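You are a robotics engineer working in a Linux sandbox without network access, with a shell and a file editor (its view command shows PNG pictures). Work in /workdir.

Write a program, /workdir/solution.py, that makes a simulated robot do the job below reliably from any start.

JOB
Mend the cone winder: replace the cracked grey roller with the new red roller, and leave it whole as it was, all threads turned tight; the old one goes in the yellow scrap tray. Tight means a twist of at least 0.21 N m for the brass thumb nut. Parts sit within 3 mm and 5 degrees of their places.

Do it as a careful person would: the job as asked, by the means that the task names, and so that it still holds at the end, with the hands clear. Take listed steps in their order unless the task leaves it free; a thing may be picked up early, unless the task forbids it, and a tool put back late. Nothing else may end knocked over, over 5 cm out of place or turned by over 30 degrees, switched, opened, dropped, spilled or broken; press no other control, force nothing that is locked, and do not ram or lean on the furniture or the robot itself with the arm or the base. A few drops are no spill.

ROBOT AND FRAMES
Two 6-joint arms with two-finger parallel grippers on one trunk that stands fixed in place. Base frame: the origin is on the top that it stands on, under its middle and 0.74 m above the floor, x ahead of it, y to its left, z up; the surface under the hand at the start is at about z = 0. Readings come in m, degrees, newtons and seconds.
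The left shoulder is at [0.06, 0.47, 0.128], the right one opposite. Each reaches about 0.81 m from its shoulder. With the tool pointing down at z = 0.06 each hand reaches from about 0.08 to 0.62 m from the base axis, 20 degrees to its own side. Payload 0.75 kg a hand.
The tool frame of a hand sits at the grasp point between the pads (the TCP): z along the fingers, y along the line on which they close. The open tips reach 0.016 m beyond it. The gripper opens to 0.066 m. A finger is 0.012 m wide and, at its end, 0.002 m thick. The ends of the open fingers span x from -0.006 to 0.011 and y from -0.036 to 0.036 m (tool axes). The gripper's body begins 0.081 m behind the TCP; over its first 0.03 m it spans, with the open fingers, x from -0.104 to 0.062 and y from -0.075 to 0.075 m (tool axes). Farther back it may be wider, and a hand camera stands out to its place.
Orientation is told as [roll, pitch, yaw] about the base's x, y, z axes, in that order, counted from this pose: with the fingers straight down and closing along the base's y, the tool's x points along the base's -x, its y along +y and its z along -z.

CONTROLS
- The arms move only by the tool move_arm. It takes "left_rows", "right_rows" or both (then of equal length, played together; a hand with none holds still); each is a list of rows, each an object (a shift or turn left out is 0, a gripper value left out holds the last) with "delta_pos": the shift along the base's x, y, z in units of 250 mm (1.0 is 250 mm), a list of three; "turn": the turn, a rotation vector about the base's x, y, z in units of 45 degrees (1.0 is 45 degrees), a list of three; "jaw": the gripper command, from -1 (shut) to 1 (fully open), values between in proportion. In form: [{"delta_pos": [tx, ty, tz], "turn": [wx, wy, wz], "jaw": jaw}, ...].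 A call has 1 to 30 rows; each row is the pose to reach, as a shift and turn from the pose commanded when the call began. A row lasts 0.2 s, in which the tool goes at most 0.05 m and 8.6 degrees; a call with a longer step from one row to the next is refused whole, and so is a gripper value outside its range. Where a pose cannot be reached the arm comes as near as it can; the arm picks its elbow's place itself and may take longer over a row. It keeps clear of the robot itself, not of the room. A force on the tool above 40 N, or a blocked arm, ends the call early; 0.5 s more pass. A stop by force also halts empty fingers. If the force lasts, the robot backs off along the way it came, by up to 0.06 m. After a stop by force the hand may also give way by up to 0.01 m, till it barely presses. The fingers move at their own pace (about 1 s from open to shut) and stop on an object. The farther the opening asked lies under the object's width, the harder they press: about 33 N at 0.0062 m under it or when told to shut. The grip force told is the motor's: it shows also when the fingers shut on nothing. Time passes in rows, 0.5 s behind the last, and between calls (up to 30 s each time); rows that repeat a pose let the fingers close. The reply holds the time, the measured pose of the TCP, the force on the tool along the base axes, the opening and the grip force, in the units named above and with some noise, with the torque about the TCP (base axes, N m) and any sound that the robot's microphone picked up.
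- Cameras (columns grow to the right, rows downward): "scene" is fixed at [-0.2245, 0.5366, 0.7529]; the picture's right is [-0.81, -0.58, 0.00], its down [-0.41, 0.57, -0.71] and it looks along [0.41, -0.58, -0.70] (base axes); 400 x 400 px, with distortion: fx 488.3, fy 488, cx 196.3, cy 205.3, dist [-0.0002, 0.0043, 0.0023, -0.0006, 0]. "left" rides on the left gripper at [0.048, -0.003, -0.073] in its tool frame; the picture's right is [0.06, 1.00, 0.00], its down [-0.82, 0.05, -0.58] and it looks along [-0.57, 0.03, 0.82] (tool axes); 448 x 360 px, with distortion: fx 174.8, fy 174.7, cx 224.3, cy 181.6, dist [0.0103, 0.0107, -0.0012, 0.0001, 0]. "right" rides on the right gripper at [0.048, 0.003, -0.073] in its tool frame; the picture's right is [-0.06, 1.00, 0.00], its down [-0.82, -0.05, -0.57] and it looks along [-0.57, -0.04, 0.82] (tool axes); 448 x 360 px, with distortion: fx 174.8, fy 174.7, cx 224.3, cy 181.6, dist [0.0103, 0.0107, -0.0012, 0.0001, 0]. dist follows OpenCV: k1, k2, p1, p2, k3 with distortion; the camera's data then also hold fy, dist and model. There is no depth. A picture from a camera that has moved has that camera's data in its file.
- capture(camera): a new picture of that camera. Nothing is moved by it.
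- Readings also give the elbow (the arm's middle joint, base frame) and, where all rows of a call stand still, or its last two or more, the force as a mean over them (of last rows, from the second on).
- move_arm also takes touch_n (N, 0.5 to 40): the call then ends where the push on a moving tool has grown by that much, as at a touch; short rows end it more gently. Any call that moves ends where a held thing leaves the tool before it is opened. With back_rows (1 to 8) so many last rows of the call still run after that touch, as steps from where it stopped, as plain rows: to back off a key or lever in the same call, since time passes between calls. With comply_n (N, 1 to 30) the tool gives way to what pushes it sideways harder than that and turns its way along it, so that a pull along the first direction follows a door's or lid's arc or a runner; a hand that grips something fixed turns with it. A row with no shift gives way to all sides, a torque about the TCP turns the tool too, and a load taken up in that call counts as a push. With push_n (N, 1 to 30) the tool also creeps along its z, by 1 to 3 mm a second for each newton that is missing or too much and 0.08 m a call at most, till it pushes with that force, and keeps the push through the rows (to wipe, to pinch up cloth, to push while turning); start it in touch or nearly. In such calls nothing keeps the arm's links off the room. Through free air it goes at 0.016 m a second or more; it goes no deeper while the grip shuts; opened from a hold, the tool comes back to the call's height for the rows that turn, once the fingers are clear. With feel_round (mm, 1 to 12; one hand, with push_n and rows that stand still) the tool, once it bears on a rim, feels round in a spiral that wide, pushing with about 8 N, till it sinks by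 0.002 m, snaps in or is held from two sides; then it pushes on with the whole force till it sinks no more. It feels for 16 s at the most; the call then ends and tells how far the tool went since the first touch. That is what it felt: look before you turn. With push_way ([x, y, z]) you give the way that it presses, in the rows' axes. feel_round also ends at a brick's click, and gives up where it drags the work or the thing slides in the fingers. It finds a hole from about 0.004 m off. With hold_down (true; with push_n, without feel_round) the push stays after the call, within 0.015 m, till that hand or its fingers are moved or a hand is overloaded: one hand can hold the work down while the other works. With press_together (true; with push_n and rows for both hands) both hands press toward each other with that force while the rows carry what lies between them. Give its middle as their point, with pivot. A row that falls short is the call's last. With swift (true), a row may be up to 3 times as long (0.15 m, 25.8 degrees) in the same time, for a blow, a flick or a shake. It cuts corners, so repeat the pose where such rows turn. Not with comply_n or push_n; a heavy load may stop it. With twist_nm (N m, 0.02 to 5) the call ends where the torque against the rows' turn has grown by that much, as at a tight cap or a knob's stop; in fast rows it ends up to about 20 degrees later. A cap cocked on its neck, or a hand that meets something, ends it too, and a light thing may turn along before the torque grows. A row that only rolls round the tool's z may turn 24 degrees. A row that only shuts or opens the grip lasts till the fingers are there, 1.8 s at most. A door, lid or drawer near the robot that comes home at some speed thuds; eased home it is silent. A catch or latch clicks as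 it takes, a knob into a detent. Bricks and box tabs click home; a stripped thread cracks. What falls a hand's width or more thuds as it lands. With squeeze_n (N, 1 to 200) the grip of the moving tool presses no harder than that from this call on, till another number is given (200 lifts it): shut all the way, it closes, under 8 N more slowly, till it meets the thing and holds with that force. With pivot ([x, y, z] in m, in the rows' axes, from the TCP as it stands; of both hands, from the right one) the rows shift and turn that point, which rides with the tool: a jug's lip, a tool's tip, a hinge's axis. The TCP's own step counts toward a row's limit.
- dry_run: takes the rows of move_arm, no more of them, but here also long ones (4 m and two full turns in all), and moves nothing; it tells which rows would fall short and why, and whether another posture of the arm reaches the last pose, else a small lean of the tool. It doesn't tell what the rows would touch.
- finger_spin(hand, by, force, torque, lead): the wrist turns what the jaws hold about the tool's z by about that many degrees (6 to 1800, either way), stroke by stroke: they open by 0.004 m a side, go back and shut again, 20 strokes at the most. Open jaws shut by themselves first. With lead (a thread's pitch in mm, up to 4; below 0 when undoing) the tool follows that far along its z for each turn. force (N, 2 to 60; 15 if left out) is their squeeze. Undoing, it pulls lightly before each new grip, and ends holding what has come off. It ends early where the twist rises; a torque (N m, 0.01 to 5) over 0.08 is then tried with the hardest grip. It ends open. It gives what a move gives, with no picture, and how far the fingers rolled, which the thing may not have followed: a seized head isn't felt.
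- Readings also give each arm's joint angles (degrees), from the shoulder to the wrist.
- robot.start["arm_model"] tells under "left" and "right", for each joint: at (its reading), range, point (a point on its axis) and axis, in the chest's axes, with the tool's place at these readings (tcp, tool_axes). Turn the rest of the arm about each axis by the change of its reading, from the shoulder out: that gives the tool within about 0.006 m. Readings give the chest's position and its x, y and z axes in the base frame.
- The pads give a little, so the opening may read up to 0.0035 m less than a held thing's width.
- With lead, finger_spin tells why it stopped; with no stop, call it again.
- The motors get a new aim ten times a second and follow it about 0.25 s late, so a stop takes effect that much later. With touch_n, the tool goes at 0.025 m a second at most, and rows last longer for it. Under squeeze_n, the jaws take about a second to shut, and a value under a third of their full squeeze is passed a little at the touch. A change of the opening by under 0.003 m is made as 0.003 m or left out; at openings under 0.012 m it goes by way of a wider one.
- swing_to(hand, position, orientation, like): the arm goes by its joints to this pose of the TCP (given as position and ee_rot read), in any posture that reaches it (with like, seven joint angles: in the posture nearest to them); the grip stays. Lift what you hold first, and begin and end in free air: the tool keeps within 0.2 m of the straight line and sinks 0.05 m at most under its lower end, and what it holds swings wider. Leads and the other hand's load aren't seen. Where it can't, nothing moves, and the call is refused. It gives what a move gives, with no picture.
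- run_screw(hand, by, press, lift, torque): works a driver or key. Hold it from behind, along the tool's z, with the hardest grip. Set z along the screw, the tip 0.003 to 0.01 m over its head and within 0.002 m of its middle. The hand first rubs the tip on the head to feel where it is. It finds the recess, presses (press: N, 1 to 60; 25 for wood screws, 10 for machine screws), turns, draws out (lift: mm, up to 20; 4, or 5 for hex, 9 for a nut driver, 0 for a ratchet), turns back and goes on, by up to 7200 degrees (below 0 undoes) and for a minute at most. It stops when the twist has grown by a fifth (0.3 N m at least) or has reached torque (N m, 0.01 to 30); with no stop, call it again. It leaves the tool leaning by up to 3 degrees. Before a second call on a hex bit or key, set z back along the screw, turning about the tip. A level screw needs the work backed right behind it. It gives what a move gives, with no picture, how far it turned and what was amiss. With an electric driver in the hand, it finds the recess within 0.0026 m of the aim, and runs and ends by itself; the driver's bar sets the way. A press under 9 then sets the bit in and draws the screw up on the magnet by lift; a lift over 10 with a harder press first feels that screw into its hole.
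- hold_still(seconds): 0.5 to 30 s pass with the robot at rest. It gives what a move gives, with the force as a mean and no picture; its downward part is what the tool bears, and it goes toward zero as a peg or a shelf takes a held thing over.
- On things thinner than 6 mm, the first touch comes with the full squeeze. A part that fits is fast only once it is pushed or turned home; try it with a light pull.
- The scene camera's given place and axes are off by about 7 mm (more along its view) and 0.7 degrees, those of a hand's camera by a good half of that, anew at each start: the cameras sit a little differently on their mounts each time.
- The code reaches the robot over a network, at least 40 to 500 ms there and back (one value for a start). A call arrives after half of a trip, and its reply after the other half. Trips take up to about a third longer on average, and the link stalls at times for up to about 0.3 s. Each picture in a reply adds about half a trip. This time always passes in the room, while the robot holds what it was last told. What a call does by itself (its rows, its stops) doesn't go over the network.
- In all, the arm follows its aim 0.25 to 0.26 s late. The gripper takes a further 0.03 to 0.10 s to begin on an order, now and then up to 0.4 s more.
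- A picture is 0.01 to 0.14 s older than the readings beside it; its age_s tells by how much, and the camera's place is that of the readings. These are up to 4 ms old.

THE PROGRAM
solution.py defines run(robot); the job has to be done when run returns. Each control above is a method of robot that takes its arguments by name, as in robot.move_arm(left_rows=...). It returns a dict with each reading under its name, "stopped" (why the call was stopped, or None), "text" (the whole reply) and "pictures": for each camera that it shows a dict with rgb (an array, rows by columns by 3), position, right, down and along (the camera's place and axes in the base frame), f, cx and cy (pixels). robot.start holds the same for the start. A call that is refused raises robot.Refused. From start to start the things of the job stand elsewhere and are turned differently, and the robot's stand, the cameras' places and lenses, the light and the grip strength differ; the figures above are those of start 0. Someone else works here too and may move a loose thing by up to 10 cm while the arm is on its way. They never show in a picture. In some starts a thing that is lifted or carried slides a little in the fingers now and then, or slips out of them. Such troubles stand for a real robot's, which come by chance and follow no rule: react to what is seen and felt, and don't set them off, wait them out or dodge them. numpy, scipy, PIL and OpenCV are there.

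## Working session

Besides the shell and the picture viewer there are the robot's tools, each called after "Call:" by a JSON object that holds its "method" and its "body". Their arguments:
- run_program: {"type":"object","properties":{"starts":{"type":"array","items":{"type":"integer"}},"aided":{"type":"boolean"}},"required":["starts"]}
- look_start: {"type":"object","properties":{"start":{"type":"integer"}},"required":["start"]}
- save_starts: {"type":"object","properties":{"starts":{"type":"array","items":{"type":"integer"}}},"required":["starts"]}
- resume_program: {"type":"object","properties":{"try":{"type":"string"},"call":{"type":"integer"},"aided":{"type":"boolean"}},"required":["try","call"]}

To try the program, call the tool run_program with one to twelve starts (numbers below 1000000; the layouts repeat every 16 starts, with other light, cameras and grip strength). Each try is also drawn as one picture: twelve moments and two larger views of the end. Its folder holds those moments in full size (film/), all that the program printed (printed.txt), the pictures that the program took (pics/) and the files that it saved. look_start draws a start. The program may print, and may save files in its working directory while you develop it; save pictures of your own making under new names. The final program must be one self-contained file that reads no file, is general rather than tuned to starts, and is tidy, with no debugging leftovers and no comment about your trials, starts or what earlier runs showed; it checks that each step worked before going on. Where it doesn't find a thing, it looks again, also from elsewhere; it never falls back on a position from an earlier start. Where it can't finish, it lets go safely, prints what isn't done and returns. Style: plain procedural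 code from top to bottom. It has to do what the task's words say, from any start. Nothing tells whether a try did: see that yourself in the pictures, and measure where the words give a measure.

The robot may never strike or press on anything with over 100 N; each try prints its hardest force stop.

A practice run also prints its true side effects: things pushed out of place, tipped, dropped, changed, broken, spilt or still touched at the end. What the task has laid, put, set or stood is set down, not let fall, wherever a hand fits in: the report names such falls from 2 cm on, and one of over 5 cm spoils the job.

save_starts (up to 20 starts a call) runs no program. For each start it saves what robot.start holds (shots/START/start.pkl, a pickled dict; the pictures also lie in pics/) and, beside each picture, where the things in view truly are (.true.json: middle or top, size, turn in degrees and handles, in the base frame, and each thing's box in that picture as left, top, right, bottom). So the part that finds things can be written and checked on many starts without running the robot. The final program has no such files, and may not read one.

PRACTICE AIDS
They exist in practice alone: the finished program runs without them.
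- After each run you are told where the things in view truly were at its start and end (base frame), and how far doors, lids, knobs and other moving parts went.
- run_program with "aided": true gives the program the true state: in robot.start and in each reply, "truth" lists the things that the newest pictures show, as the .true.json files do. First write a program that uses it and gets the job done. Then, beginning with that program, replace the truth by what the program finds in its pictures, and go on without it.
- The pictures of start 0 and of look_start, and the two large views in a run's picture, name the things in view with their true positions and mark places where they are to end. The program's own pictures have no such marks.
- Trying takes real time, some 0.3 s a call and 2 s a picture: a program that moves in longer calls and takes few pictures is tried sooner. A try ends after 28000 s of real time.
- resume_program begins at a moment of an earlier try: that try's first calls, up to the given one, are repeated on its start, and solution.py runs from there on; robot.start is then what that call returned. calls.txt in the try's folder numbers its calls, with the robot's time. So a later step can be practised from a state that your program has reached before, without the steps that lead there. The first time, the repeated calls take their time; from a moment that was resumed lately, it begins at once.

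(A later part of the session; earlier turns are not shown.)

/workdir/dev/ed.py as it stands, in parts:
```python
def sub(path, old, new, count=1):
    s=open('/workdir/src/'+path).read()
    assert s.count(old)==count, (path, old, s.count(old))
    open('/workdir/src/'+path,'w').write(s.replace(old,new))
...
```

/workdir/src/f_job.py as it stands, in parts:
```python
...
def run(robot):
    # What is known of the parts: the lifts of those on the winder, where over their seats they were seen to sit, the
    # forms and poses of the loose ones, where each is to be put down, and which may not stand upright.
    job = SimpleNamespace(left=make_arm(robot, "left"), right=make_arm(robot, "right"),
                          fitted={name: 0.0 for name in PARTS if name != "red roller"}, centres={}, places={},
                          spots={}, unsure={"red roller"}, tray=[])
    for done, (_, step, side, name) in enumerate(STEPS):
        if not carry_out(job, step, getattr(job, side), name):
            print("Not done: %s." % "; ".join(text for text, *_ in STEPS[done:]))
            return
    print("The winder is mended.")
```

```bash
cd /workdir && cp -r src src_087 && python3 - <<'E'
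exec(open('dev/ed.py').read())
sub('f_job.py','''    # What is known of the parts: the lifts of those on the winder, where over their seats they were seen to sit, the
    # forms and poses of the loose ones, where each is to be put down, and which may not stand upright.
''','''    # What is known of the parts: the lifts of those on the winder, where over their seats they were seen to sit, the
    # forms and poses of the loose ones, where each is to be put down, and which may not stand upright; and the tray's
    # bodies, once it is found.
''')
E
cat src/[a-z]_*.py > solution.py && python3 -m py_compile solution.py && cat dev/names.py && python3 dev/names.py; awk 'length>120' solution.py | wc -l; grep -nE "open\(|pickle|truth|import |trial|start[0-9]|debug|TODO|print\(" solution.py; grep -n "#" solution.py | grep -v "# ----" | cut -c1-170
```

```text
# undefined / unused global names in the sources
import ast,glob,builtins,symtable
src=''.join(open(f).read() for f in sorted(glob.glob('/workdir/src/[a-z]_*.py')))
top=symtable.symtable(src,'s','exec');defined={s.get_name() for s in top.get_symbols() if s.is_assigned() or s.is_imported()}
used=set()
def walk(t):
    for s in t.get_symbols():
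        if s.is_referenced() and (s.is_global() or t is top): used.add(s.get_name())
        if 0 and t.get_type()=='function' and s.is_local() and not s.is_referenced() and s.get_name() not in('_','.0') and not any(s.get_name() in c.get_frees() for c in t.get_children() if c.get_type()=='function'): print('unused local',t.get_name(),s.get_name())
    for c in t.get_children(): walk(c)
walk(top)
print('undefined',used-defined-set(dir(builtins)),'unused',defined-used-{'run'},'long',[i+1 for i,l in enumerate(src.split('\n')) if len(l)>120])
undefined set() unused set() long []
0
2:from itertools import islice, product
3:from types import SimpleNamespace
5:import cv2
6:import numpy as np
7:from scipy import ndimage
8:from scipy.spatial.transform import Rotation
429:def footprint(corners):
598:        ring = footprint(corners_of(body))
1783:    print("The %s is tight: the wrist read %.2f N m." % (name, torque))
1827:            print("The hand is not clear yet: %s." % trouble)
1855:            print("Trouble: %s." % trouble)
1869:            print("Not done: %s." % "; ".join(text for text, *_ in STEPS[done:]))
1871:    print("The winder is mended.")
99:JOINTS = [0, 1, 3, 4, 5, 6]                                     # the third reading is no joint
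100:RUB = np.array([0.27, 0.7, 2.1, 0.08, 0.37, 0.05])              # each joint's friction, in N m
101:LOAD_RUB = np.array([0, 0.29, 0, 0, 0, 0])                      # and how much more per N m of weight
102:TRAIL = np.array([0.5, 0.39, 0.145, 0.8, 0.33, 3.0]) * DEG      # how far it trails its command per N m of that
103:SAG = np.array([0, 0.14, 0.07, 0, 0, 0]) * DEG                  # per N m of weight, seen by the motors
104:LEAST = np.array([0, 0.5, 0.2, 0, 0, 0]) * DEG                  # the heavy joints make no smaller steps
105:WIGGLE = np.array([0.6, 0, 0, 0, 0.8, 2.0]) * DEG               # enough to shift a held part within its play
106:FELT = [1, 2, 4]                                                # the joints whose friction shows in the readings
109:# An arm's calibration: camera mount (6), joint zeros (6), unread flex per N m (6).
376:GLARE = 235  # the brightness from which edges fade
639:# The winder's frame lies on the table under the roller's pin, its x toward the yarn guide, its y along the bar.
708:# A finger's gripping face: x of its two long edges at the tip, how they spread behind it, and the tip's z.
712:ROUND, BOTH_WAYS, ONE_WAY = 0.0, np.pi, 2 * np.pi  # the turn after which a thing looks the same again
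749:STANDING = ["upturned nut", "bar on its edge"]  # the fallen forms that don't roll
752:# Each part: its foot's place on the winder (turned as the hand comes), the heights of the tips that it has to pass on
753:# its way down, its hue, and the forms that it may have after a fall.
762:PAD = (0, 0, 0.008)  # the middle of the pads' grip, in the tool's frame
884:HAND_YAW = {"left": -90 * DEG, "right": 90 * DEG}  # keeps the gripper's long side off the far edge of the table
887:GATE = (0.19, -0.31)     # the way between the winder and the right arm's side of the table
888:SIDE = -0.42             # where that side begins
889:FAR, EDGE = 0.31, -0.34  # the leaflet stands in the corner beyond these
891:STANDS = [cone(0, 0, 45, 0, 45, 400), cone(60, 470, 95, 0, 55, 130), cone(60, -470, 95, 0, 55, 130)]  # the robot's
982:        if abs(yaw_of(a) - yaw_of(b)) > 150 * DEG:  # the wrist can't roll right round
1025:UNKNOWN = np.r_[[20 * MM] * 2, 15 * MM, [4 * DEG] * 2, 6 * DEG]    # how far a thing may lie from a guess
1095:    if arm.held:  # on the winder it may be too hidden
1116:# Looks that calibrate an arm: outward from the pin, sideways, height, roll, lean and opening.
1149:# Where the parts that come off are best put down, the room that each needs, and what it takes up along x and y.
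1153:PUSH = 0.055                        # how far the fingers go to push a part out of a tight place
1154:DECKS = np.array([2, 14, 32]) * MM  # the heights of the table or what lies flat on it, the base and the crank wheel
1174:        if name == "turning":  # the hand leans far over toward +y
1254:        least = share + 0.15 * (kind == "bar on its edge")  # any straight edge looks somewhat like that
1286:    middle = usual * 2 / 3  # of the yaws that the wrist reaches all over this side
1323:        goal = goal if way is None and above else way  # a closer look may still show room
1407:TURNING_LEAN = -40 * DEG  # a quarter turn from this lean keeps the gripper off the table
1493:    if arm.held == "bar on its edge":  # let go at a slant, it tips over
1590:        askew = abs(over_seat(arm)[2, 0]) * (0.047 if name == "bar" else 0)  # one end may be caught on its stud
1608:            if attempt and not rest:  # it may be caught on a shoulder
1627:SWING = 45 * DEG     # the open fingers clear the roller's pin within this roll to either side
1628:FACET = 45 * DEG     # the turn from one of a nut's flats to the next
1629:STEP = 0.23 * MM     # what a stroke from side to side lifts a nut
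1630:FREE = 5.5 * MM      # the length of the thread
1631:TIGHT = 0.38         # the wrist's torque, its own friction included, at a nut that is well over 0.21 N m
1812:            if name == "bar" and offset[2] > 0.012:  # one edge may hang low
1861:    # What is known of the parts: the lifts of those on the winder, where over their seats they were seen to sit, the
1862:    # forms and poses of the loose ones, where each is to be put down, and which may not stand upright; and the tray's
1863:    # bodies, once it is found.
```

Call:
{"method": "run_program", "body": {"starts": [136,137,138,139,140,141,142,143,144,145,146,147]}}

```text
start 136: the program ran to its end; ended at 2195 s after 1119 calls; force stops 0; side effects: none; picture: runs/088_start136/film.png
truly, at the start (base frame, m): blue winder base middle [0.166, 0.007, 0.052], turned -92.0 degrees; crank wheel middle [0.168, 0.052, 0.043], turned -92.0 degrees; new red roller middle [0.114, -0.26, 0.03], turned -107.0 degrees; bridge bar middle [0.165, -0.02, 0.044], turned -92.0 degrees; cream winding core middle [0.165, -0.02, 0.099], turned -92.0 degrees; brass thumb nut middle [0.118, -0.018, 0.055], turned -92.0 degrees; brass thumb nut middle [0.212, -0.022, 0.055], turned -92.0 degrees; cracked grey roller middle [0.165, -0.02, 0.042], turned -92.0 degrees; scrap top [0.195, 0.311, 0.004], turned -78.0 degrees; cone winder leaflet middle [0.418, -0.001, 0.133], turned -92.0 degrees; spares board middle [0.114, -0.26, 0.003], turned -107.0 degrees; yellow scrap tray middle [0.195, 0.311, 0.013], turned -78.0 degrees
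truly, at the end (base frame, m): blue winder base middle [0.167, 0.005, 0.052], turned -93.0 degrees; crank wheel middle [0.169, 0.05, 0.043], turned -93.0 degrees; new red roller middle [0.165, -0.023, 0.042], turned -116.0 degrees; bridge bar middle [0.166, -0.022, 0.044], turned -93.0 degrees; cream winding core middle [0.165, -0.023, 0.099], turned -94.0 degrees; brass thumb nut middle [0.118, -0.02, 0.055], turned 89.0 degrees; brass thumb nut middle [0.212, -0.025, 0.055], turned 131.0 degrees; cracked grey roller middle [0.194, 0.311, 0.028], turned 23.0 degrees; scrap top [0.196, 0.311, 0.004], turned -78.0 degrees; yellow scrap tray middle [0.196, 0.311, 0.013], turned -78.0 degrees; spares board middle [0.114, -0.261, 0.003], turned -107.0 degrees; blue towel middle [0.29, 0.566, 0.026], its own corners [[0.234, 0.48, 0.009], [0.267, 0.535, 0.001], [0.325, 0.65, 0.001], [0.23, 0.53, 0.014]], 16% lying open; cone winder leaflet middle [0.418, -0.001, 0.133], turned -92.0 degrees
The far nut is tight: the wrist read 0.42 N m.
The near nut is tight: the wrist read 0.41 N m.
The winder is mended.

start 137: the program ran to its end; ended at 2112 s after 1107 calls; force stops 0; side effects: none; picture: runs/088_start137/film.png
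truly, at the start (base frame, m): blue winder base middle [0.188, 0.035, 0.052], turned -85.0 degrees; crank wheel middle [0.185, 0.08, 0.043], turned -85.0 degrees; new red roller middle [0.108, -0.241, 0.03], turned -69.0 degrees; bridge bar middle [0.19, 0.008, 0.044], turned -85.0 degrees; cream winding core middle [0.19, 0.008, 0.099], turned -85.0 degrees; brass thumb nut middle [0.144, 0.004, 0.055], turned -85.0 degrees; brass thumb nut middle [0.237, 0.012, 0.055], turned -85.0 degrees; cracked grey roller middle [0.19, 0.008, 0.042], turned -85.0 degrees; cone winder leaflet middle [0.43, -0.029, 0.133], turned -105.0 degrees; yellow scrap tray middle [0.141, 0.266, 0.013], turned -65.0 degrees; spares board middle [0.108, -0.241, 0.003], turned -69.0 degrees
truly, at the end (base frame, m): blue winder base middle [0.186, 0.028, 0.052], turned -86.0 degrees; crank wheel middle [0.182, 0.073, 0.043], turned -86.0 degrees; new red roller middle [0.188, 0.0, 0.042], turned -63.0 degrees; bridge bar middle [0.188, 0.0, 0.044], turned -86.0 degrees; cream winding core middle [0.187, 0.0, 0.099], turned -77.0 degrees; brass thumb nut middle [0.141, -0.003, 0.055], turned 136.0 degrees; brass thumb nut middle [0.235, 0.004, 0.055], turned 139.0 degrees; cracked grey roller middle [0.14, 0.267, 0.028], turned 5.0 degrees; scrap top [0.141, 0.266, 0.004], turned -65.0 degrees; yellow scrap tray middle [0.141, 0.266, 0.013], turned -65.0 degrees; spares board middle [0.108, -0.241, 0.003], turned -69.0 degrees; blue towel middle [0.29, 0.566, 0.026], its own corners [[0.234, 0.48, 0.009], [0.267, 0.535, 0.001], [0.325, 0.65, 0.001], [0.23, 0.53, 0.014]], 16% lying open; cone winder leaflet middle [0.43, -0.029, 0.133], turned -105.0 degrees
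The far nut is tight: the wrist read 0.49 N m.
The near nut is tight: the wrist read 0.40 N m.
The winder is mended.

start 138: the program ran to its end; ended at 2343 s after 1193 calls; force stops 0; side effects: none; picture: runs/088_start138/film.png
truly, at the start (base frame, m): blue winder base middle [0.178, 0.034, 0.052], turned -116.0 degrees; crank wheel middle [0.198, 0.075, 0.043], turned -116.0 degrees; new red roller middle [0.105, -0.246, 0.03], turned -79.0 degrees; bridge bar middle [0.166, 0.01, 0.044], turned -116.0 degrees; cream winding core middle [0.166, 0.01, 0.099], turned -116.0 degrees; brass thumb nut middle [0.124, 0.03, 0.055], turned -116.0 degrees; brass thumb nut middle [0.209, -0.011, 0.055], turned -116.0 degrees; cracked grey roller middle [0.166, 0.01, 0.042], turned -116.0 degrees; scrap top [0.214, 0.289, 0.004], turned -100.0 degrees; cone winder leaflet middle [0.434, -0.035, 0.133], turned -93.0 degrees; yellow scrap tray middle [0.214, 0.289, 0.013], turned -100.0 degrees; spares board middle [0.105, -0.246, 0.003], turned -79.0 degrees
truly, at the end (base frame, m): blue winder base middle [0.178, 0.028, 0.052], turned -116.0 degrees; crank wheel middle [0.198, 0.069, 0.043], turned -116.0 degrees; new red roller middle [0.166, 0.003, 0.042], turned -101.0 degrees; bridge bar middle [0.165, 0.004, 0.044], turned -116.0 degrees; cream winding core middle [0.166, 0.003, 0.099], turned -116.0 degrees; brass thumb nut middle [0.124, 0.024, 0.055], turned 108.0 degrees; brass thumb nut middle [0.208, -0.017, 0.055], turned 15.0 degrees; cracked grey roller middle [0.212, 0.288, 0.028], turned 3.0 degrees; scrap top [0.214, 0.289, 0.004], turned -100.0 degrees; yellow scrap tray middle [0.214, 0.289, 0.013], turned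 -100.0 degrees; spares board middle [0.104, -0.246, 0.003], turned -79.0 degrees; blue towel middle [0.29, 0.566, 0.026], its own corners [[0.234, 0.48, 0.009], [0.267, 0.535, 0.001], [0.325, 0.65, 0.001], [0.23, 0.53, 0.014]], 16% lying open; cone winder leaflet middle [0.434, -0.035, 0.133], turned -93.0 degrees
The far nut is tight: the wrist read 0.51 N m.
The near nut is tight: the wrist read 0.44 N m.
The winder is mended.

start 139: the program ran to its end; ended at 2420 s after 1111 calls; force stops 0; side effects: none; picture: runs/088_start139/film.png
truly, at the start (base frame, m): blue winder base middle [0.169, -0.015, 0.052], turned -73.0 degrees; crank wheel middle [0.156, 0.028, 0.043], turned -73.0 degrees; new red roller middle [0.159, -0.259, 0.03], turned -74.0 degrees; bridge bar middle [0.177, -0.041, 0.044], turned -73.0 degrees; cream winding core middle [0.177, -0.041, 0.099], turned -73.0 degrees; brass thumb nut middle [0.132, -0.055, 0.055], turned -73.0 degrees; brass thumb nut middle [0.222, -0.028, 0.055], turned -73.0 degrees; cracked grey roller middle [0.177, -0.041, 0.042], turned -73.0 degrees; scrap top [0.201, 0.265, 0.004], turned -85.0 degrees; cone winder leaflet middle [0.434, -0.015, 0.133], turned -88.0 degrees; spares board middle [0.159, -0.259, 0.003], turned -74.0 degrees; yellow scrap tray middle [0.201, 0.265, 0.013], turned -85.0 degrees
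truly, at the end (base frame, m): blue winder base middle [0.169, -0.016, 0.052], turned -73.0 degrees; crank wheel middle [0.156, 0.027, 0.043], turned -73.0 degrees; new red roller middle [0.177, -0.042, 0.042], turned -52.0 degrees; bridge bar middle [0.177, -0.041, 0.044], turned -73.0 degrees; cream winding core middle [0.176, -0.042, 0.099], turned -74.0 degrees; brass thumb nut middle [0.132, -0.056, 0.055], turned 148.0 degrees; brass thumb nut middle [0.222, -0.029, 0.055], turned 94.0 degrees; cracked grey roller middle [0.2, 0.265, 0.028], turned 39.0 degrees; scrap top [0.201, 0.265, 0.004], turned -85.0 degrees; yellow scrap tray middle [0.201, 0.265, 0.013], turned -85.0 degrees; spares board middle [0.158, -0.259, 0.003], turned -74.0 degrees; cone winder leaflet middle [0.434, -0.015, 0.133], turned -88.0 degrees
The far nut is tight: the wrist read 0.40 N m.
The near nut is tight: the wrist read 0.51 N m.
The winder is mended.

start 140: the program ran to its end; ended at 2841 s after 1242 calls; force stops 0; side effects: none; picture: runs/088_start140/film.png
truly, at the start (base frame, m): blue winder base middle [0.173, 0.006, 0.052], turned -122.0 degrees; crank wheel middle [0.197, 0.045, 0.043], turned -122.0 degrees; new red roller middle [0.123, -0.224, 0.03], turned -84.0 degrees; bridge bar middle [0.159, -0.017, 0.044], turned -122.0 degrees; cream winding core middle [0.159, -0.017, 0.099], turned -122.0 degrees; brass thumb nut middle [0.119, 0.008, 0.055], turned -122.0 degrees; brass thumb nut middle [0.199, -0.042, 0.055], turned -122.0 degrees; cracked grey roller middle [0.159, -0.017, 0.042], turned -122.0 degrees; scrap top [0.12, 0.257, 0.004], turned -123.0 degrees; cone winder leaflet middle [0.439, -0.065, 0.133], turned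 -91.0 degrees; spares board middle [0.123, -0.224, 0.003], turned -84.0 degrees; yellow scrap tray middle [0.12, 0.257, 0.013], turned -123.0 degrees
truly, at the end (base frame, m): blue winder base middle [0.173, -0.001, 0.052], turned -121.0 degrees; crank wheel middle [0.196, 0.037, 0.043], turned -121.0 degrees; new red roller middle [0.158, -0.025, 0.042], turned -114.0 degrees; bridge bar middle [0.159, -0.026, 0.044], turned -121.0 degrees; cream winding core middle [0.158, -0.025, 0.099], turned -121.0 degrees; brass thumb nut middle [0.118, 0.0, 0.055], turned 1.0 degrees; brass thumb nut middle [0.198, -0.049, 0.055], turned 90.0 degrees; cracked grey roller middle [0.118, 0.259, 0.028], turned -26.0 degrees; scrap top [0.12, 0.257, 0.004], turned -123.0 degrees; yellow scrap tray middle [0.12, 0.257, 0.013], turned -123.0 degrees; spares board middle [0.123, -0.224, 0.003], turned -84.0 degrees; cone winder leaflet middle [0.439, -0.065, 0.133], turned -91.0 degrees
The far nut is tight: the wrist read 0.41 N m.
The near nut is tight: the wrist read 0.47 N m.
The winder is mended.

start 141: the program ran to its end; ended at 2289 s after 1059 calls; force stops 0; side effects: none; picture: runs/088_start141/film.png
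truly, at the start (base frame, m): blue winder base middle [0.184, -0.122, 0.052], turned -89.0 degrees; crank wheel middle [0.183, -0.077, 0.043], turned -89.0 degrees; new red roller middle [0.161, -0.335, 0.03], turned -55.0 degrees; bridge bar middle [0.184, -0.149, 0.044], turned -89.0 degrees; cream winding core middle [0.184, -0.149, 0.099], turned -89.0 degrees; brass thumb nut middle [0.137, -0.15, 0.055], turned -89.0 degrees; brass thumb nut middle [0.231, -0.148, 0.055], turned -89.0 degrees; cracked grey roller middle [0.184, -0.149, 0.042], turned -89.0 degrees; scrap top [0.104, 0.218, 0.004], turned -130.0 degrees; blue towel middle [0.29, 0.466, 0.026], its own corners [[0.234, 0.38, 0.009], [0.267, 0.435, 0.001], [0.325, 0.55, 0.001], [0.23, 0.43, 0.014]], 16% lying open; spares board middle [0.161, -0.335, 0.003], turned -55.0 degrees; cone winder leaflet middle [0.417, -0.056, 0.133], turned -94.0 degrees
truly, at the end (base frame, m): blue winder base middle [0.183, -0.123, 0.052], turned -88.0 degrees; crank wheel middle [0.182, -0.078, 0.043], turned -89.0 degrees; new red roller middle [0.184, -0.15, 0.042], turned -57.0 degrees; bridge bar middle [0.184, -0.149, 0.044], turned -88.0 degrees; cream winding core middle [0.184, -0.15, 0.099], turned -88.0 degrees; brass thumb nut middle [0.137, -0.151, 0.055], turned 133.0 degrees; brass thumb nut middle [0.231, -0.149, 0.055], turned 133.0 degrees; cracked grey roller middle [0.102, 0.219, 0.028], turned -4.0 degrees; scrap top [0.104, 0.218, 0.004], turned -130.0 degrees; spares board middle [0.161, -0.334, 0.003], turned -55.0 degrees; blue towel middle [0.29, 0.466, 0.026], its own corners [[0.234, 0.38, 0.009], [0.267, 0.435, 0.001], [0.325, 0.55, 0.001], [0.23, 0.43, 0.014]], 16% lying open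; yellow scrap tray middle [0.104, 0.218, 0.013], turned -130.0 degrees; cone winder leaflet middle [0.417, -0.056, 0.133], turned -94.0 degrees
The far nut is tight: the wrist read 0.48 N m.
The near nut is tight: the wrist read 0.43 N m.
The winder is mended.

start 142: the program ran to its end; ended at 2079 s after 1109 calls; force stops 0; side effects: none; picture: runs/088_start142/film.png
truly, at the start (base frame, m): blue winder base middle [0.181, -0.075, 0.052], turned -99.0 degrees; crank wheel middle [0.189, -0.03, 0.043], turned -99.0 degrees; new red roller middle [0.181, -0.326, 0.03], turned -70.0 degrees; bridge bar middle [0.177, -0.102, 0.044], turned -99.0 degrees; cream winding core middle [0.177, -0.102, 0.099], turned -99.0 degrees; brass thumb nut middle [0.131, -0.094, 0.055], turned -99.0 degrees; brass thumb nut middle [0.224, -0.109, 0.055], turned -99.0 degrees; cracked grey roller middle [0.177, -0.102, 0.042], turned -99.0 degrees; scrap top [0.106, 0.243, 0.004], turned -111.0 degrees; blue towel middle [0.29, 0.516, 0.026], its own corners [[0.234, 0.43, 0.009], [0.267, 0.485, 0.001], [0.325, 0.6, 0.001], [0.23, 0.48, 0.014]], 16% lying open; spares board middle [0.181, -0.326, 0.003], turned -70.0 degrees; cone winder leaflet middle [0.422, 0.007, 0.133], turned -80.0 degrees; yellow scrap tray middle [0.106, 0.243, 0.013], turned -111.0 degrees
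truly, at the end (base frame, m): blue winder base middle [0.181, -0.075, 0.052], turned -100.0 degrees; crank wheel middle [0.189, -0.031, 0.043], turned -99.0 degrees; new red roller middle [0.177, -0.103, 0.042], turned -77.0 degrees; bridge bar middle [0.177, -0.103, 0.044], turned -100.0 degrees; cream winding core middle [0.177, -0.102, 0.099], turned -98.0 degrees; brass thumb nut middle [0.13, -0.095, 0.055], turned 85.0 degrees; brass thumb nut middle [0.223, -0.11, 0.055], turned 109.0 degrees; cracked grey roller middle [0.106, 0.243, 0.028], turned -8.0 degrees; scrap top [0.106, 0.243, 0.004], turned -111.0 degrees; spares board middle [0.18, -0.326, 0.003], turned -70.0 degrees; blue towel middle [0.29, 0.516, 0.026], its own corners [[0.234, 0.43, 0.009], [0.267, 0.485, 0.001], [0.325, 0.6, 0.001], [0.23, 0.48, 0.014]], 16% lying open; yellow scrap tray middle [0.106, 0.243, 0.013], turned -111.0 degrees; cone winder leaflet middle [0.422, 0.007, 0.133], turned -80.0 degrees
Trouble: the red roller slipped.
The far nut is tight: the wrist read 0.43 N m.
The near nut is tight: the wrist read 0.41 N m.
The winder is mended.

start 143: the program ran to its end; ended at 2019 s after 1025 calls; force stops 0; side effects: none; picture: runs/088_start143/film.png
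truly, at the start (base frame, m): blue winder base middle [0.185, -0.104, 0.052], turned -96.0 degrees; crank wheel middle [0.19, -0.059, 0.043], turned -96.0 degrees; new red roller middle [0.219, -0.371, 0.03], turned -101.0 degrees; bridge bar middle [0.182, -0.131, 0.044], turned -96.0 degrees; cream winding core middle [0.182, -0.131, 0.099], turned -96.0 degrees; brass thumb nut middle [0.135, -0.126, 0.055], turned -96.0 degrees; brass thumb nut middle [0.228, -0.136, 0.055], turned -96.0 degrees; cracked grey roller middle [0.182, -0.131, 0.042], turned -96.0 degrees; scrap top [0.218, 0.229, 0.004], turned -74.0 degrees; blue towel middle [0.29, 0.466, 0.026], its own corners [[0.234, 0.38, 0.009], [0.267, 0.435, 0.001], [0.325, 0.55, 0.001], [0.23, 0.43, 0.014]], 16% lying open; spares board middle [0.219, -0.371, 0.003], turned -101.0 degrees; cone winder leaflet middle [0.417, -0.104, 0.133], turned -92.0 degrees; yellow scrap tray middle [0.218, 0.229, 0.013], turned -74.0 degrees
truly, at the end (base frame, m): blue winder base middle [0.184, -0.104, 0.052], turned -97.0 degrees; crank wheel middle [0.189, -0.06, 0.043], turned -97.0 degrees; new red roller middle [0.181, -0.131, 0.042], turned -109.0 degrees; bridge bar middle [0.182, -0.131, 0.044], turned -97.0 degrees; cream winding core middle [0.181, -0.132, 0.099], turned -97.0 degrees; brass thumb nut middle [0.134, -0.126, 0.055], turned 123.0 degrees; brass thumb nut middle [0.228, -0.137, 0.055], turned 128.0 degrees; cracked grey roller middle [0.216, 0.229, 0.028], turned 13.0 degrees; scrap top [0.218, 0.228, 0.004], turned -74.0 degrees; spares board middle [0.218, -0.371, 0.003], turned -101.0 degrees; blue towel middle [0.29, 0.466, 0.026], its own corners [[0.234, 0.38, 0.009], [0.267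, 0.435, 0.001], [0.325, 0.55, 0.001], [0.23, 0.43, 0.014]], 16% lying open; yellow scrap tray middle [0.218, 0.228, 0.013], turned -74.0 degrees; cone winder leaflet middle [0.417, -0.104, 0.133], turned -92.0 degrees
The far nut is tight: the wrist read 0.46 N m.
The near nut is tight: the wrist read 0.47 N m.
The winder is mended.

start 144: the program ran to its end; ended at 2206 s after 1165 calls; force stops 0; side effects: none; picture: runs/088_start144/film.png
truly, at the start (base frame, m): blue winder base middle [0.163, 0.037, 0.052], turned -79.0 degrees; crank wheel middle [0.155, 0.082, 0.043], turned -79.0 degrees; new red roller middle [0.213, -0.262, 0.03], turned -116.0 degrees; bridge bar middle [0.169, 0.01, 0.044], turned -79.0 degrees; cream winding core middle [0.169, 0.01, 0.099], turned -79.0 degrees; brass thumb nut middle [0.122, 0.002, 0.055], turned -79.0 degrees; brass thumb nut middle [0.215, 0.019, 0.055], turned -79.0 degrees; cracked grey roller middle [0.169, 0.01, 0.042], turned -79.0 degrees; scrap top [0.16, 0.291, 0.004], turned -92.0 degrees; cone winder leaflet middle [0.43, -0.08, 0.133], turned -85.0 degrees; spares board middle [0.213, -0.262, 0.003], turned -116.0 degrees; yellow scrap tray middle [0.16, 0.291, 0.013], turned -92.0 degrees
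truly, at the end (base frame, m): blue winder base middle [0.163, 0.037, 0.052], turned -80.0 degrees; crank wheel middle [0.155, 0.081, 0.043], turned -80.0 degrees; new red roller middle [0.168, 0.01, 0.042], turned -103.0 degrees; bridge bar middle [0.169, 0.011, 0.044], turned -80.0 degrees; cream winding core middle [0.168, 0.01, 0.099], turned -80.0 degrees; brass thumb nut middle [0.122, 0.001, 0.055], turned 125.0 degrees; brass thumb nut middle [0.215, 0.019, 0.055], turned 83.0 degrees; cracked grey roller middle [0.159, 0.291, 0.028], turned 27.0 degrees; scrap top [0.16, 0.291, 0.004], turned -92.0 degrees; yellow scrap tray middle [0.16, 0.291, 0.013], turned -92.0 degrees; spares board middle [0.212, -0.262, 0.003], turned -116.0 degrees; blue towel middle [0.29, 0.566, 0.026], its own corners [[0.234, 0.48, 0.009], [0.267, 0.535, 0.001], [0.325, 0.65, 0.001], [0.23, 0.53, 0.014]], 16% lying open; cone winder leaflet middle [0.43, -0.08, 0.133], turned -85.0 degrees
The far nut is tight: the wrist read 0.47 N m.
The near nut is tight: the wrist read 0.42 N m.
The winder is mended.

start 145: the program ran to its end; ended at 2398 s after 1290 calls; force stops 0; side effects: none; picture: runs/088_start145/film.png
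truly, at the start (base frame, m): blue winder base middle [0.139, -0.036, 0.052], turned -95.0 degrees; crank wheel middle [0.143, 0.009, 0.043], turned -95.0 degrees; new red roller middle [0.174, -0.286, 0.03], turned -99.0 degrees; bridge bar middle [0.136, -0.064, 0.044], turned -95.0 degrees; cream winding core middle [0.136, -0.064, 0.099], turned -95.0 degrees; brass thumb nut middle [0.089, -0.06, 0.055], turned -95.0 degrees; brass thumb nut middle [0.183, -0.068, 0.055], turned -95.0 degrees; cracked grey roller middle [0.136, -0.064, 0.042], turned -95.0 degrees; scrap top [0.175, 0.286, 0.004], turned -82.0 degrees; cone winder leaflet middle [0.43, -0.048, 0.133], turned -100.0 degrees; spares board middle [0.174, -0.286, 0.003], turned -99.0 degrees; yellow scrap tray middle [0.175, 0.286, 0.013], turned -82.0 degrees
truly, at the end (base frame, m): blue winder base middle [0.138, -0.04, 0.052], turned -95.0 degrees; crank wheel middle [0.142, 0.005, 0.043], turned -95.0 degrees; new red roller middle [0.136, -0.067, 0.042], turned -107.0 degrees; bridge bar middle [0.135, -0.067, 0.044], turned -95.0 degrees; cream winding core middle [0.136, -0.067, 0.099], turned -96.0 degrees; brass thumb nut middle [0.089, -0.063, 0.055], turned 112.0 degrees; brass thumb nut middle [0.182, -0.071, 0.055], turned 83.0 degrees; cracked grey roller middle [0.172, 0.287, 0.028], turned 16.0 degrees; scrap top [0.175, 0.286, 0.004], turned -82.0 degrees; yellow scrap tray middle [0.175, 0.286, 0.013], turned -82.0 degrees; spares board middle [0.175, -0.286, 0.003], turned -99.0 degrees; blue towel middle [0.29, 0.516, 0.026], its own corners [[0.234, 0.43, 0.009], [0.267, 0.485, 0.001], [0.325, 0.6, 0.001], [0.23, 0.48, 0.014]], 16% lying open; cone winder leaflet middle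 [0.43, -0.048, 0.133], turned -100.0 degrees
Trouble: the far nut slipped.
The far nut is tight: the wrist read 0.42 N m.
The near nut is tight: the wrist read 0.45 N m.
The winder is mended.

start 146: the program ran to its end; ended at 2257 s after 1118 calls; force stops 0; side effects: none; picture: runs/088_start146/film.png
truly, at the start (base frame, m): blue winder base middle [0.175, -0.07, 0.052], turned -71.0 degrees; crank wheel middle [0.161, -0.028, 0.043], turned -71.0 degrees; new red roller middle [0.112, -0.291, 0.03], turned -78.0 degrees; bridge bar middle [0.184, -0.096, 0.044], turned -71.0 degrees; cream winding core middle [0.184, -0.096, 0.099], turned -71.0 degrees; brass thumb nut middle [0.139, -0.111, 0.055], turned -71.0 degrees; brass thumb nut middle [0.228, -0.081, 0.055], turned -71.0 degrees; cracked grey roller middle [0.184, -0.096, 0.042], turned -71.0 degrees; scrap top [0.104, 0.259, 0.004], turned -129.0 degrees; cone winder leaflet middle [0.434, -0.06, 0.133], turned -84.0 degrees; spares board middle [0.112, -0.291, 0.003], turned -78.0 degrees; yellow scrap tray middle [0.104, 0.259, 0.013], turned -129.0 degrees
truly, at the end (base frame, m): blue winder base middle [0.174, -0.073, 0.052], turned -72.0 degrees; crank wheel middle [0.16, -0.03, 0.043], turned -72.0 degrees; new red roller middle [0.182, -0.099, 0.042], turned -57.0 degrees; bridge bar middle [0.183, -0.099, 0.044], turned -72.0 degrees; cream winding core middle [0.183, -0.099, 0.099], turned -69.0 degrees; brass thumb nut middle [0.138, -0.114, 0.055], turned 94.0 degrees; brass thumb nut middle [0.227, -0.085, 0.055], turned 152.0 degrees; cracked grey roller middle [0.102, 0.258, 0.028], turned 22.0 degrees; scrap top [0.104, 0.259, 0.004], turned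 -129.0 degrees; blue towel middle [0.29, 0.516, 0.026], its own corners [[0.234, 0.43, 0.009], [0.267, 0.485, 0.001], [0.325, 0.6, 0.001], [0.23, 0.48, 0.014]], 16% lying open; spares board middle [0.112, -0.291, 0.003], turned -78.0 degrees; yellow scrap tray middle [0.104, 0.259, 0.013], turned -129.0 degrees; cone winder leaflet middle [0.434, -0.06, 0.133], turned -84.0 degrees
The far nut is tight: the wrist read 0.49 N m.
The near nut is tight: the wrist read 0.42 N m.
The winder is mended.

start 147: the program ran to its end; ended at 2135 s after 1123 calls; force stops 0; side effects: none; picture: runs/088_start147/film.png
truly, at the start (base frame, m): blue winder base middle [0.145, -0.065, 0.052], turned -83.0 degrees; crank wheel middle [0.139, -0.02, 0.043], turned -83.0 degrees; new red roller middle [0.142, -0.283, 0.03], turned -106.0 degrees; bridge bar middle [0.148, -0.092, 0.044], turned -83.0 degrees; cream winding core middle [0.148, -0.092, 0.099], turned -83.0 degrees; brass thumb nut middle [0.102, -0.098, 0.055], turned -83.0 degrees; brass thumb nut middle [0.195, -0.086, 0.055], turned -83.0 degrees; cracked grey roller middle [0.148, -0.092, 0.042], turned -83.0 degrees; scrap top [0.11, 0.284, 0.004], turned -77.0 degrees; cone winder leaflet middle [0.427, 0.015, 0.133], turned -81.0 degrees; spares board middle [0.142, -0.283, 0.003], turned -106.0 degrees; yellow scrap tray middle [0.11, 0.284, 0.013], turned -77.0 degrees
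truly, at the end (base frame, m): blue winder base middle [0.145, -0.067, 0.052], turned -82.0 degrees; crank wheel middle [0.138, -0.022, 0.043], turned -82.0 degrees; new red roller middle [0.149, -0.094, 0.042], turned -98.0 degrees; bridge bar middle [0.149, -0.093, 0.044], turned -82.0 degrees; cream winding core middle [0.149, -0.094, 0.099], turned -82.0 degrees; brass thumb nut middle [0.102, -0.101, 0.055], turned 128.0 degrees; brass thumb nut middle [0.195, -0.087, 0.055], turned 142.0 degrees; cracked grey roller middle [0.109, 0.284, 0.028], turned 12.0 degrees; scrap top [0.11, 0.284, 0.004], turned -77.0 degrees; blue towel middle [0.29, 0.516, 0.026], its own corners [[0.234, 0.43, 0.009], [0.267, 0.485, 0.001], [0.325, 0.6, 0.001], [0.23, 0.48, 0.014]], 16% lying open; spares board middle [0.142, -0.283, 0.003], turned -106.0 degrees; yellow scrap tray middle [0.11, 0.284, 0.013], turned -77.0 degrees; cone winder leaflet middle [0.427, 0.015, 0.133], turned -81.0 degrees
The far nut is tight: the wrist read 0.48 N m.
The near nut is tight: the wrist read 0.48 N m.
Trouble: the core slipped.
The winder is mended.
```

View /workdir/runs/088_start147/film.png

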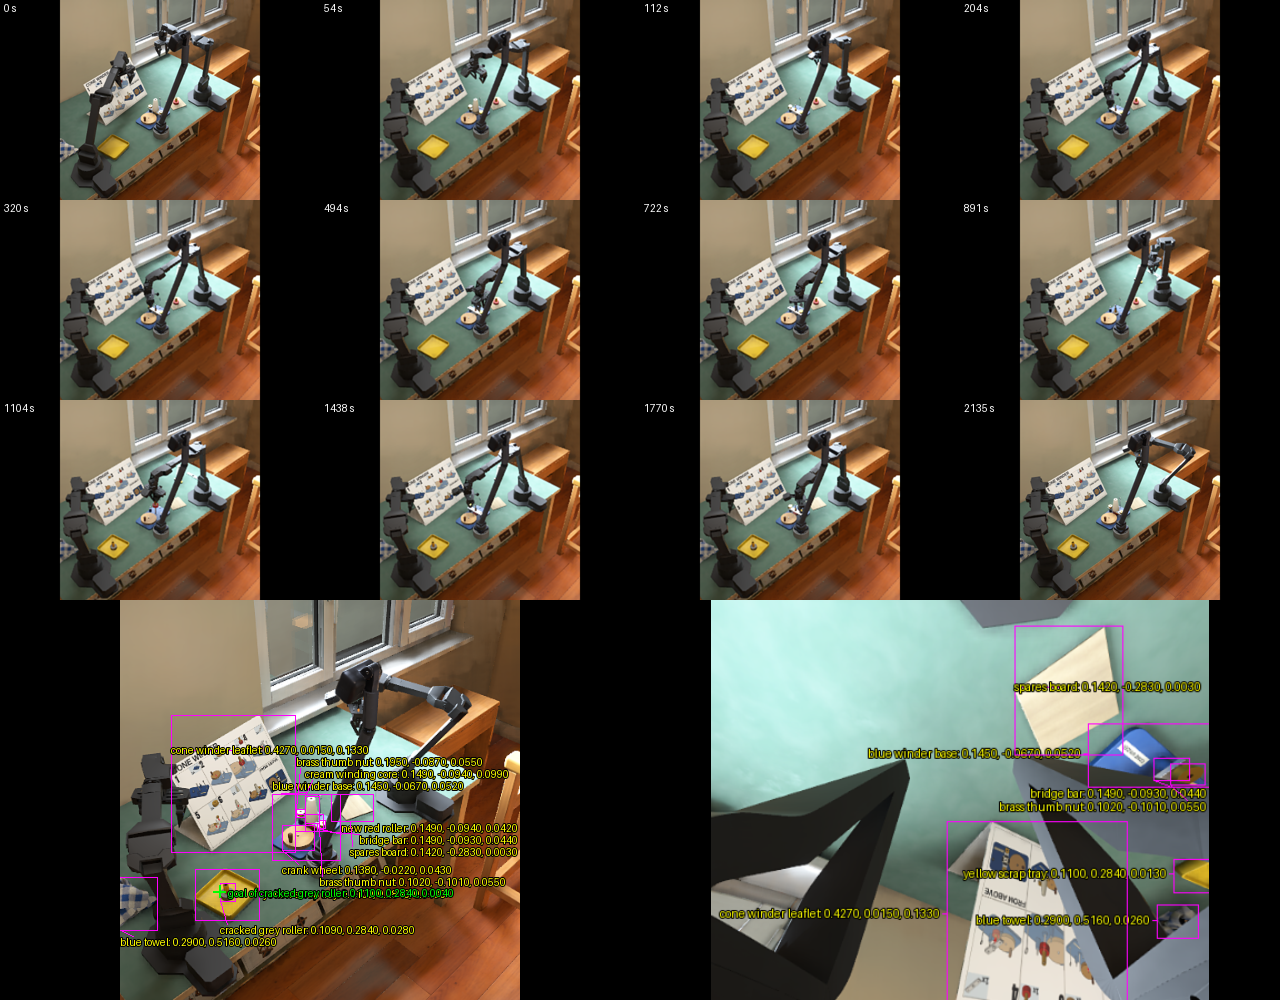

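View /workdir/runs/088_start145/film.png

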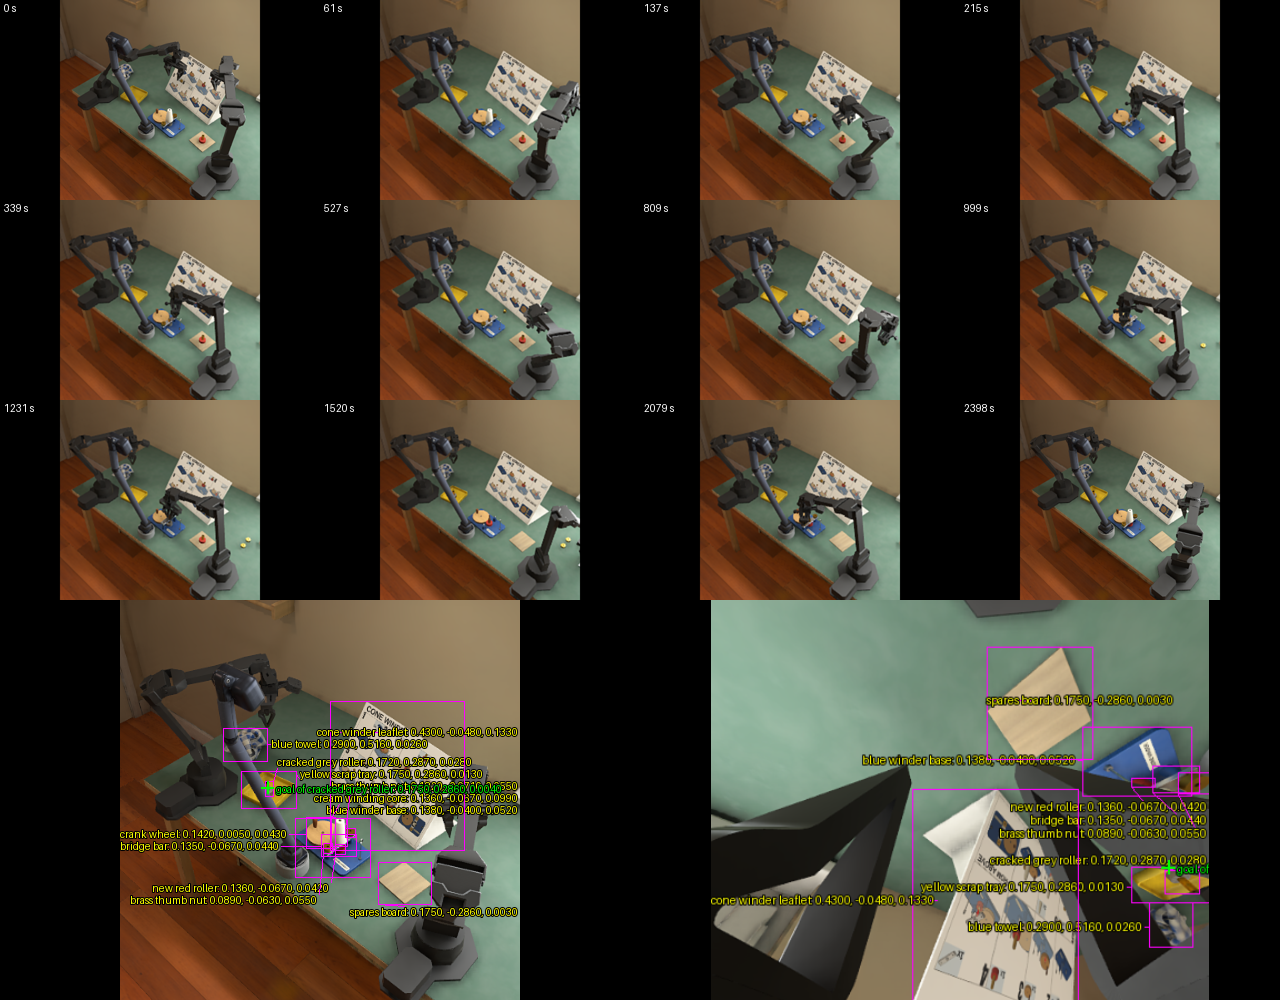

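```bash
cd /workdir && ls runs/088_start147 && head -c 900 runs/088_start147/calls.txt && echo && grep -ihE "crack|thud|click|sound|heard" runs/088_start*/calls.txt runs/088_start*/printed.txt | cut -c1-200 | sort | uniq -c | sort -rn | head; for s in 142 145 147; do echo == $s; cat runs/088_start$s/printed.txt | cut -c1-200; done
```

```text
calls.txt
film
film.png
pics
printed.txt
solution.py
1 4.6 s move_arm
2 8.9 s move_arm
3 14.8 s move_arm
4 14.9 s capture
5 17.6 s move_arm
6 17.7 s capture
7 20.0 s move_arm
8 20.2 s capture
9 22.0 s move_arm
10 25.0 s move_arm
11 25.2 s capture
12 30.6 s move_arm
13 30.7 s capture
14 34.7 s move_arm
15 34.8 s capture
16 37.9 s move_arm
17 38.0 s capture
18 39.9 s move_arm
19 45.4 s move_arm
20 45.5 s capture
21 49.8 s move_arm
22 50.0 s capture
23 53.5 s move_arm
24 53.6 s capture
25 57.1 s move_arm
26 57.3 s capture
27 63.7 s move_arm
28 63.9 s capture
29 66.8 s move_arm
30 67.0 s capture
31 71.5 s move_arm
32 76.0 s move_arm
33 76.1 s capture
34 77.6 s move_arm
35 77.8 s capture
36 79.7 s move_arm
37 81.8 s move_arm
38 83.6 s move_arm
39 85.5 s move_arm
40 87.1 s move_arm
41 87.2 s capture
42 91.0 s move_arm
43 92.9 s move_arm
44 94.7 s move_arm
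45 96.8 s move_arm
46 98.8 s move_arm
47 100.7 s move_arm
48 102.5 s move_arm
49 102.7 s ca
== 142
Trouble: the red roller slipped.
The far nut is tight: the wrist read 0.43 N m.
The near nut is tight: the wrist read 0.41 N m.
The winder is mended.
== 145
Trouble: the far nut slipped.
The far nut is tight: the wrist read 0.42 N m.
The near nut is tight: the wrist read 0.45 N m.
The winder is mended.
== 147
The far nut is tight: the wrist read 0.48 N m.
The near nut is tight: the wrist read 0.48 N m.
Trouble: the core slipped.
The winder is mended.
```

```bash
cd /workdir && python3 - <<'E'
import glob,re
from PIL import Image,ImageDraw
m=Image.new('RGB',(4*448,3*360))
for k,s in enumerate(range(136,148)):
    fs=sorted(glob.glob(f'runs/088_start{s}/pics/*right*.png'),key=lambda f:int(re.findall(r'(\d+)_',f.split('/')[-1])[0]))
    im=Image.open(fs[-1]).convert('RGB');ImageDraw.Draw(im).text((5,5),f'{s} {fs[-1].split("/")[-1]} of {len(fs)}',fill='yellow')
    m.paste(im,(k%4*448,k//4*360))
m.save('pics/final_closeups.png')
E
python3 - <<'E'
import pickle,glob,collections,re,sys
c=collections.Counter()
for f in sorted(glob.glob('/workdir/runs/087_start*/trace.txt')):
    for l in open(f):
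        for w in ('crack','thud','click'):
            if w in l: c[w]+=1
print(c)
E
```

```text
Counter()
```

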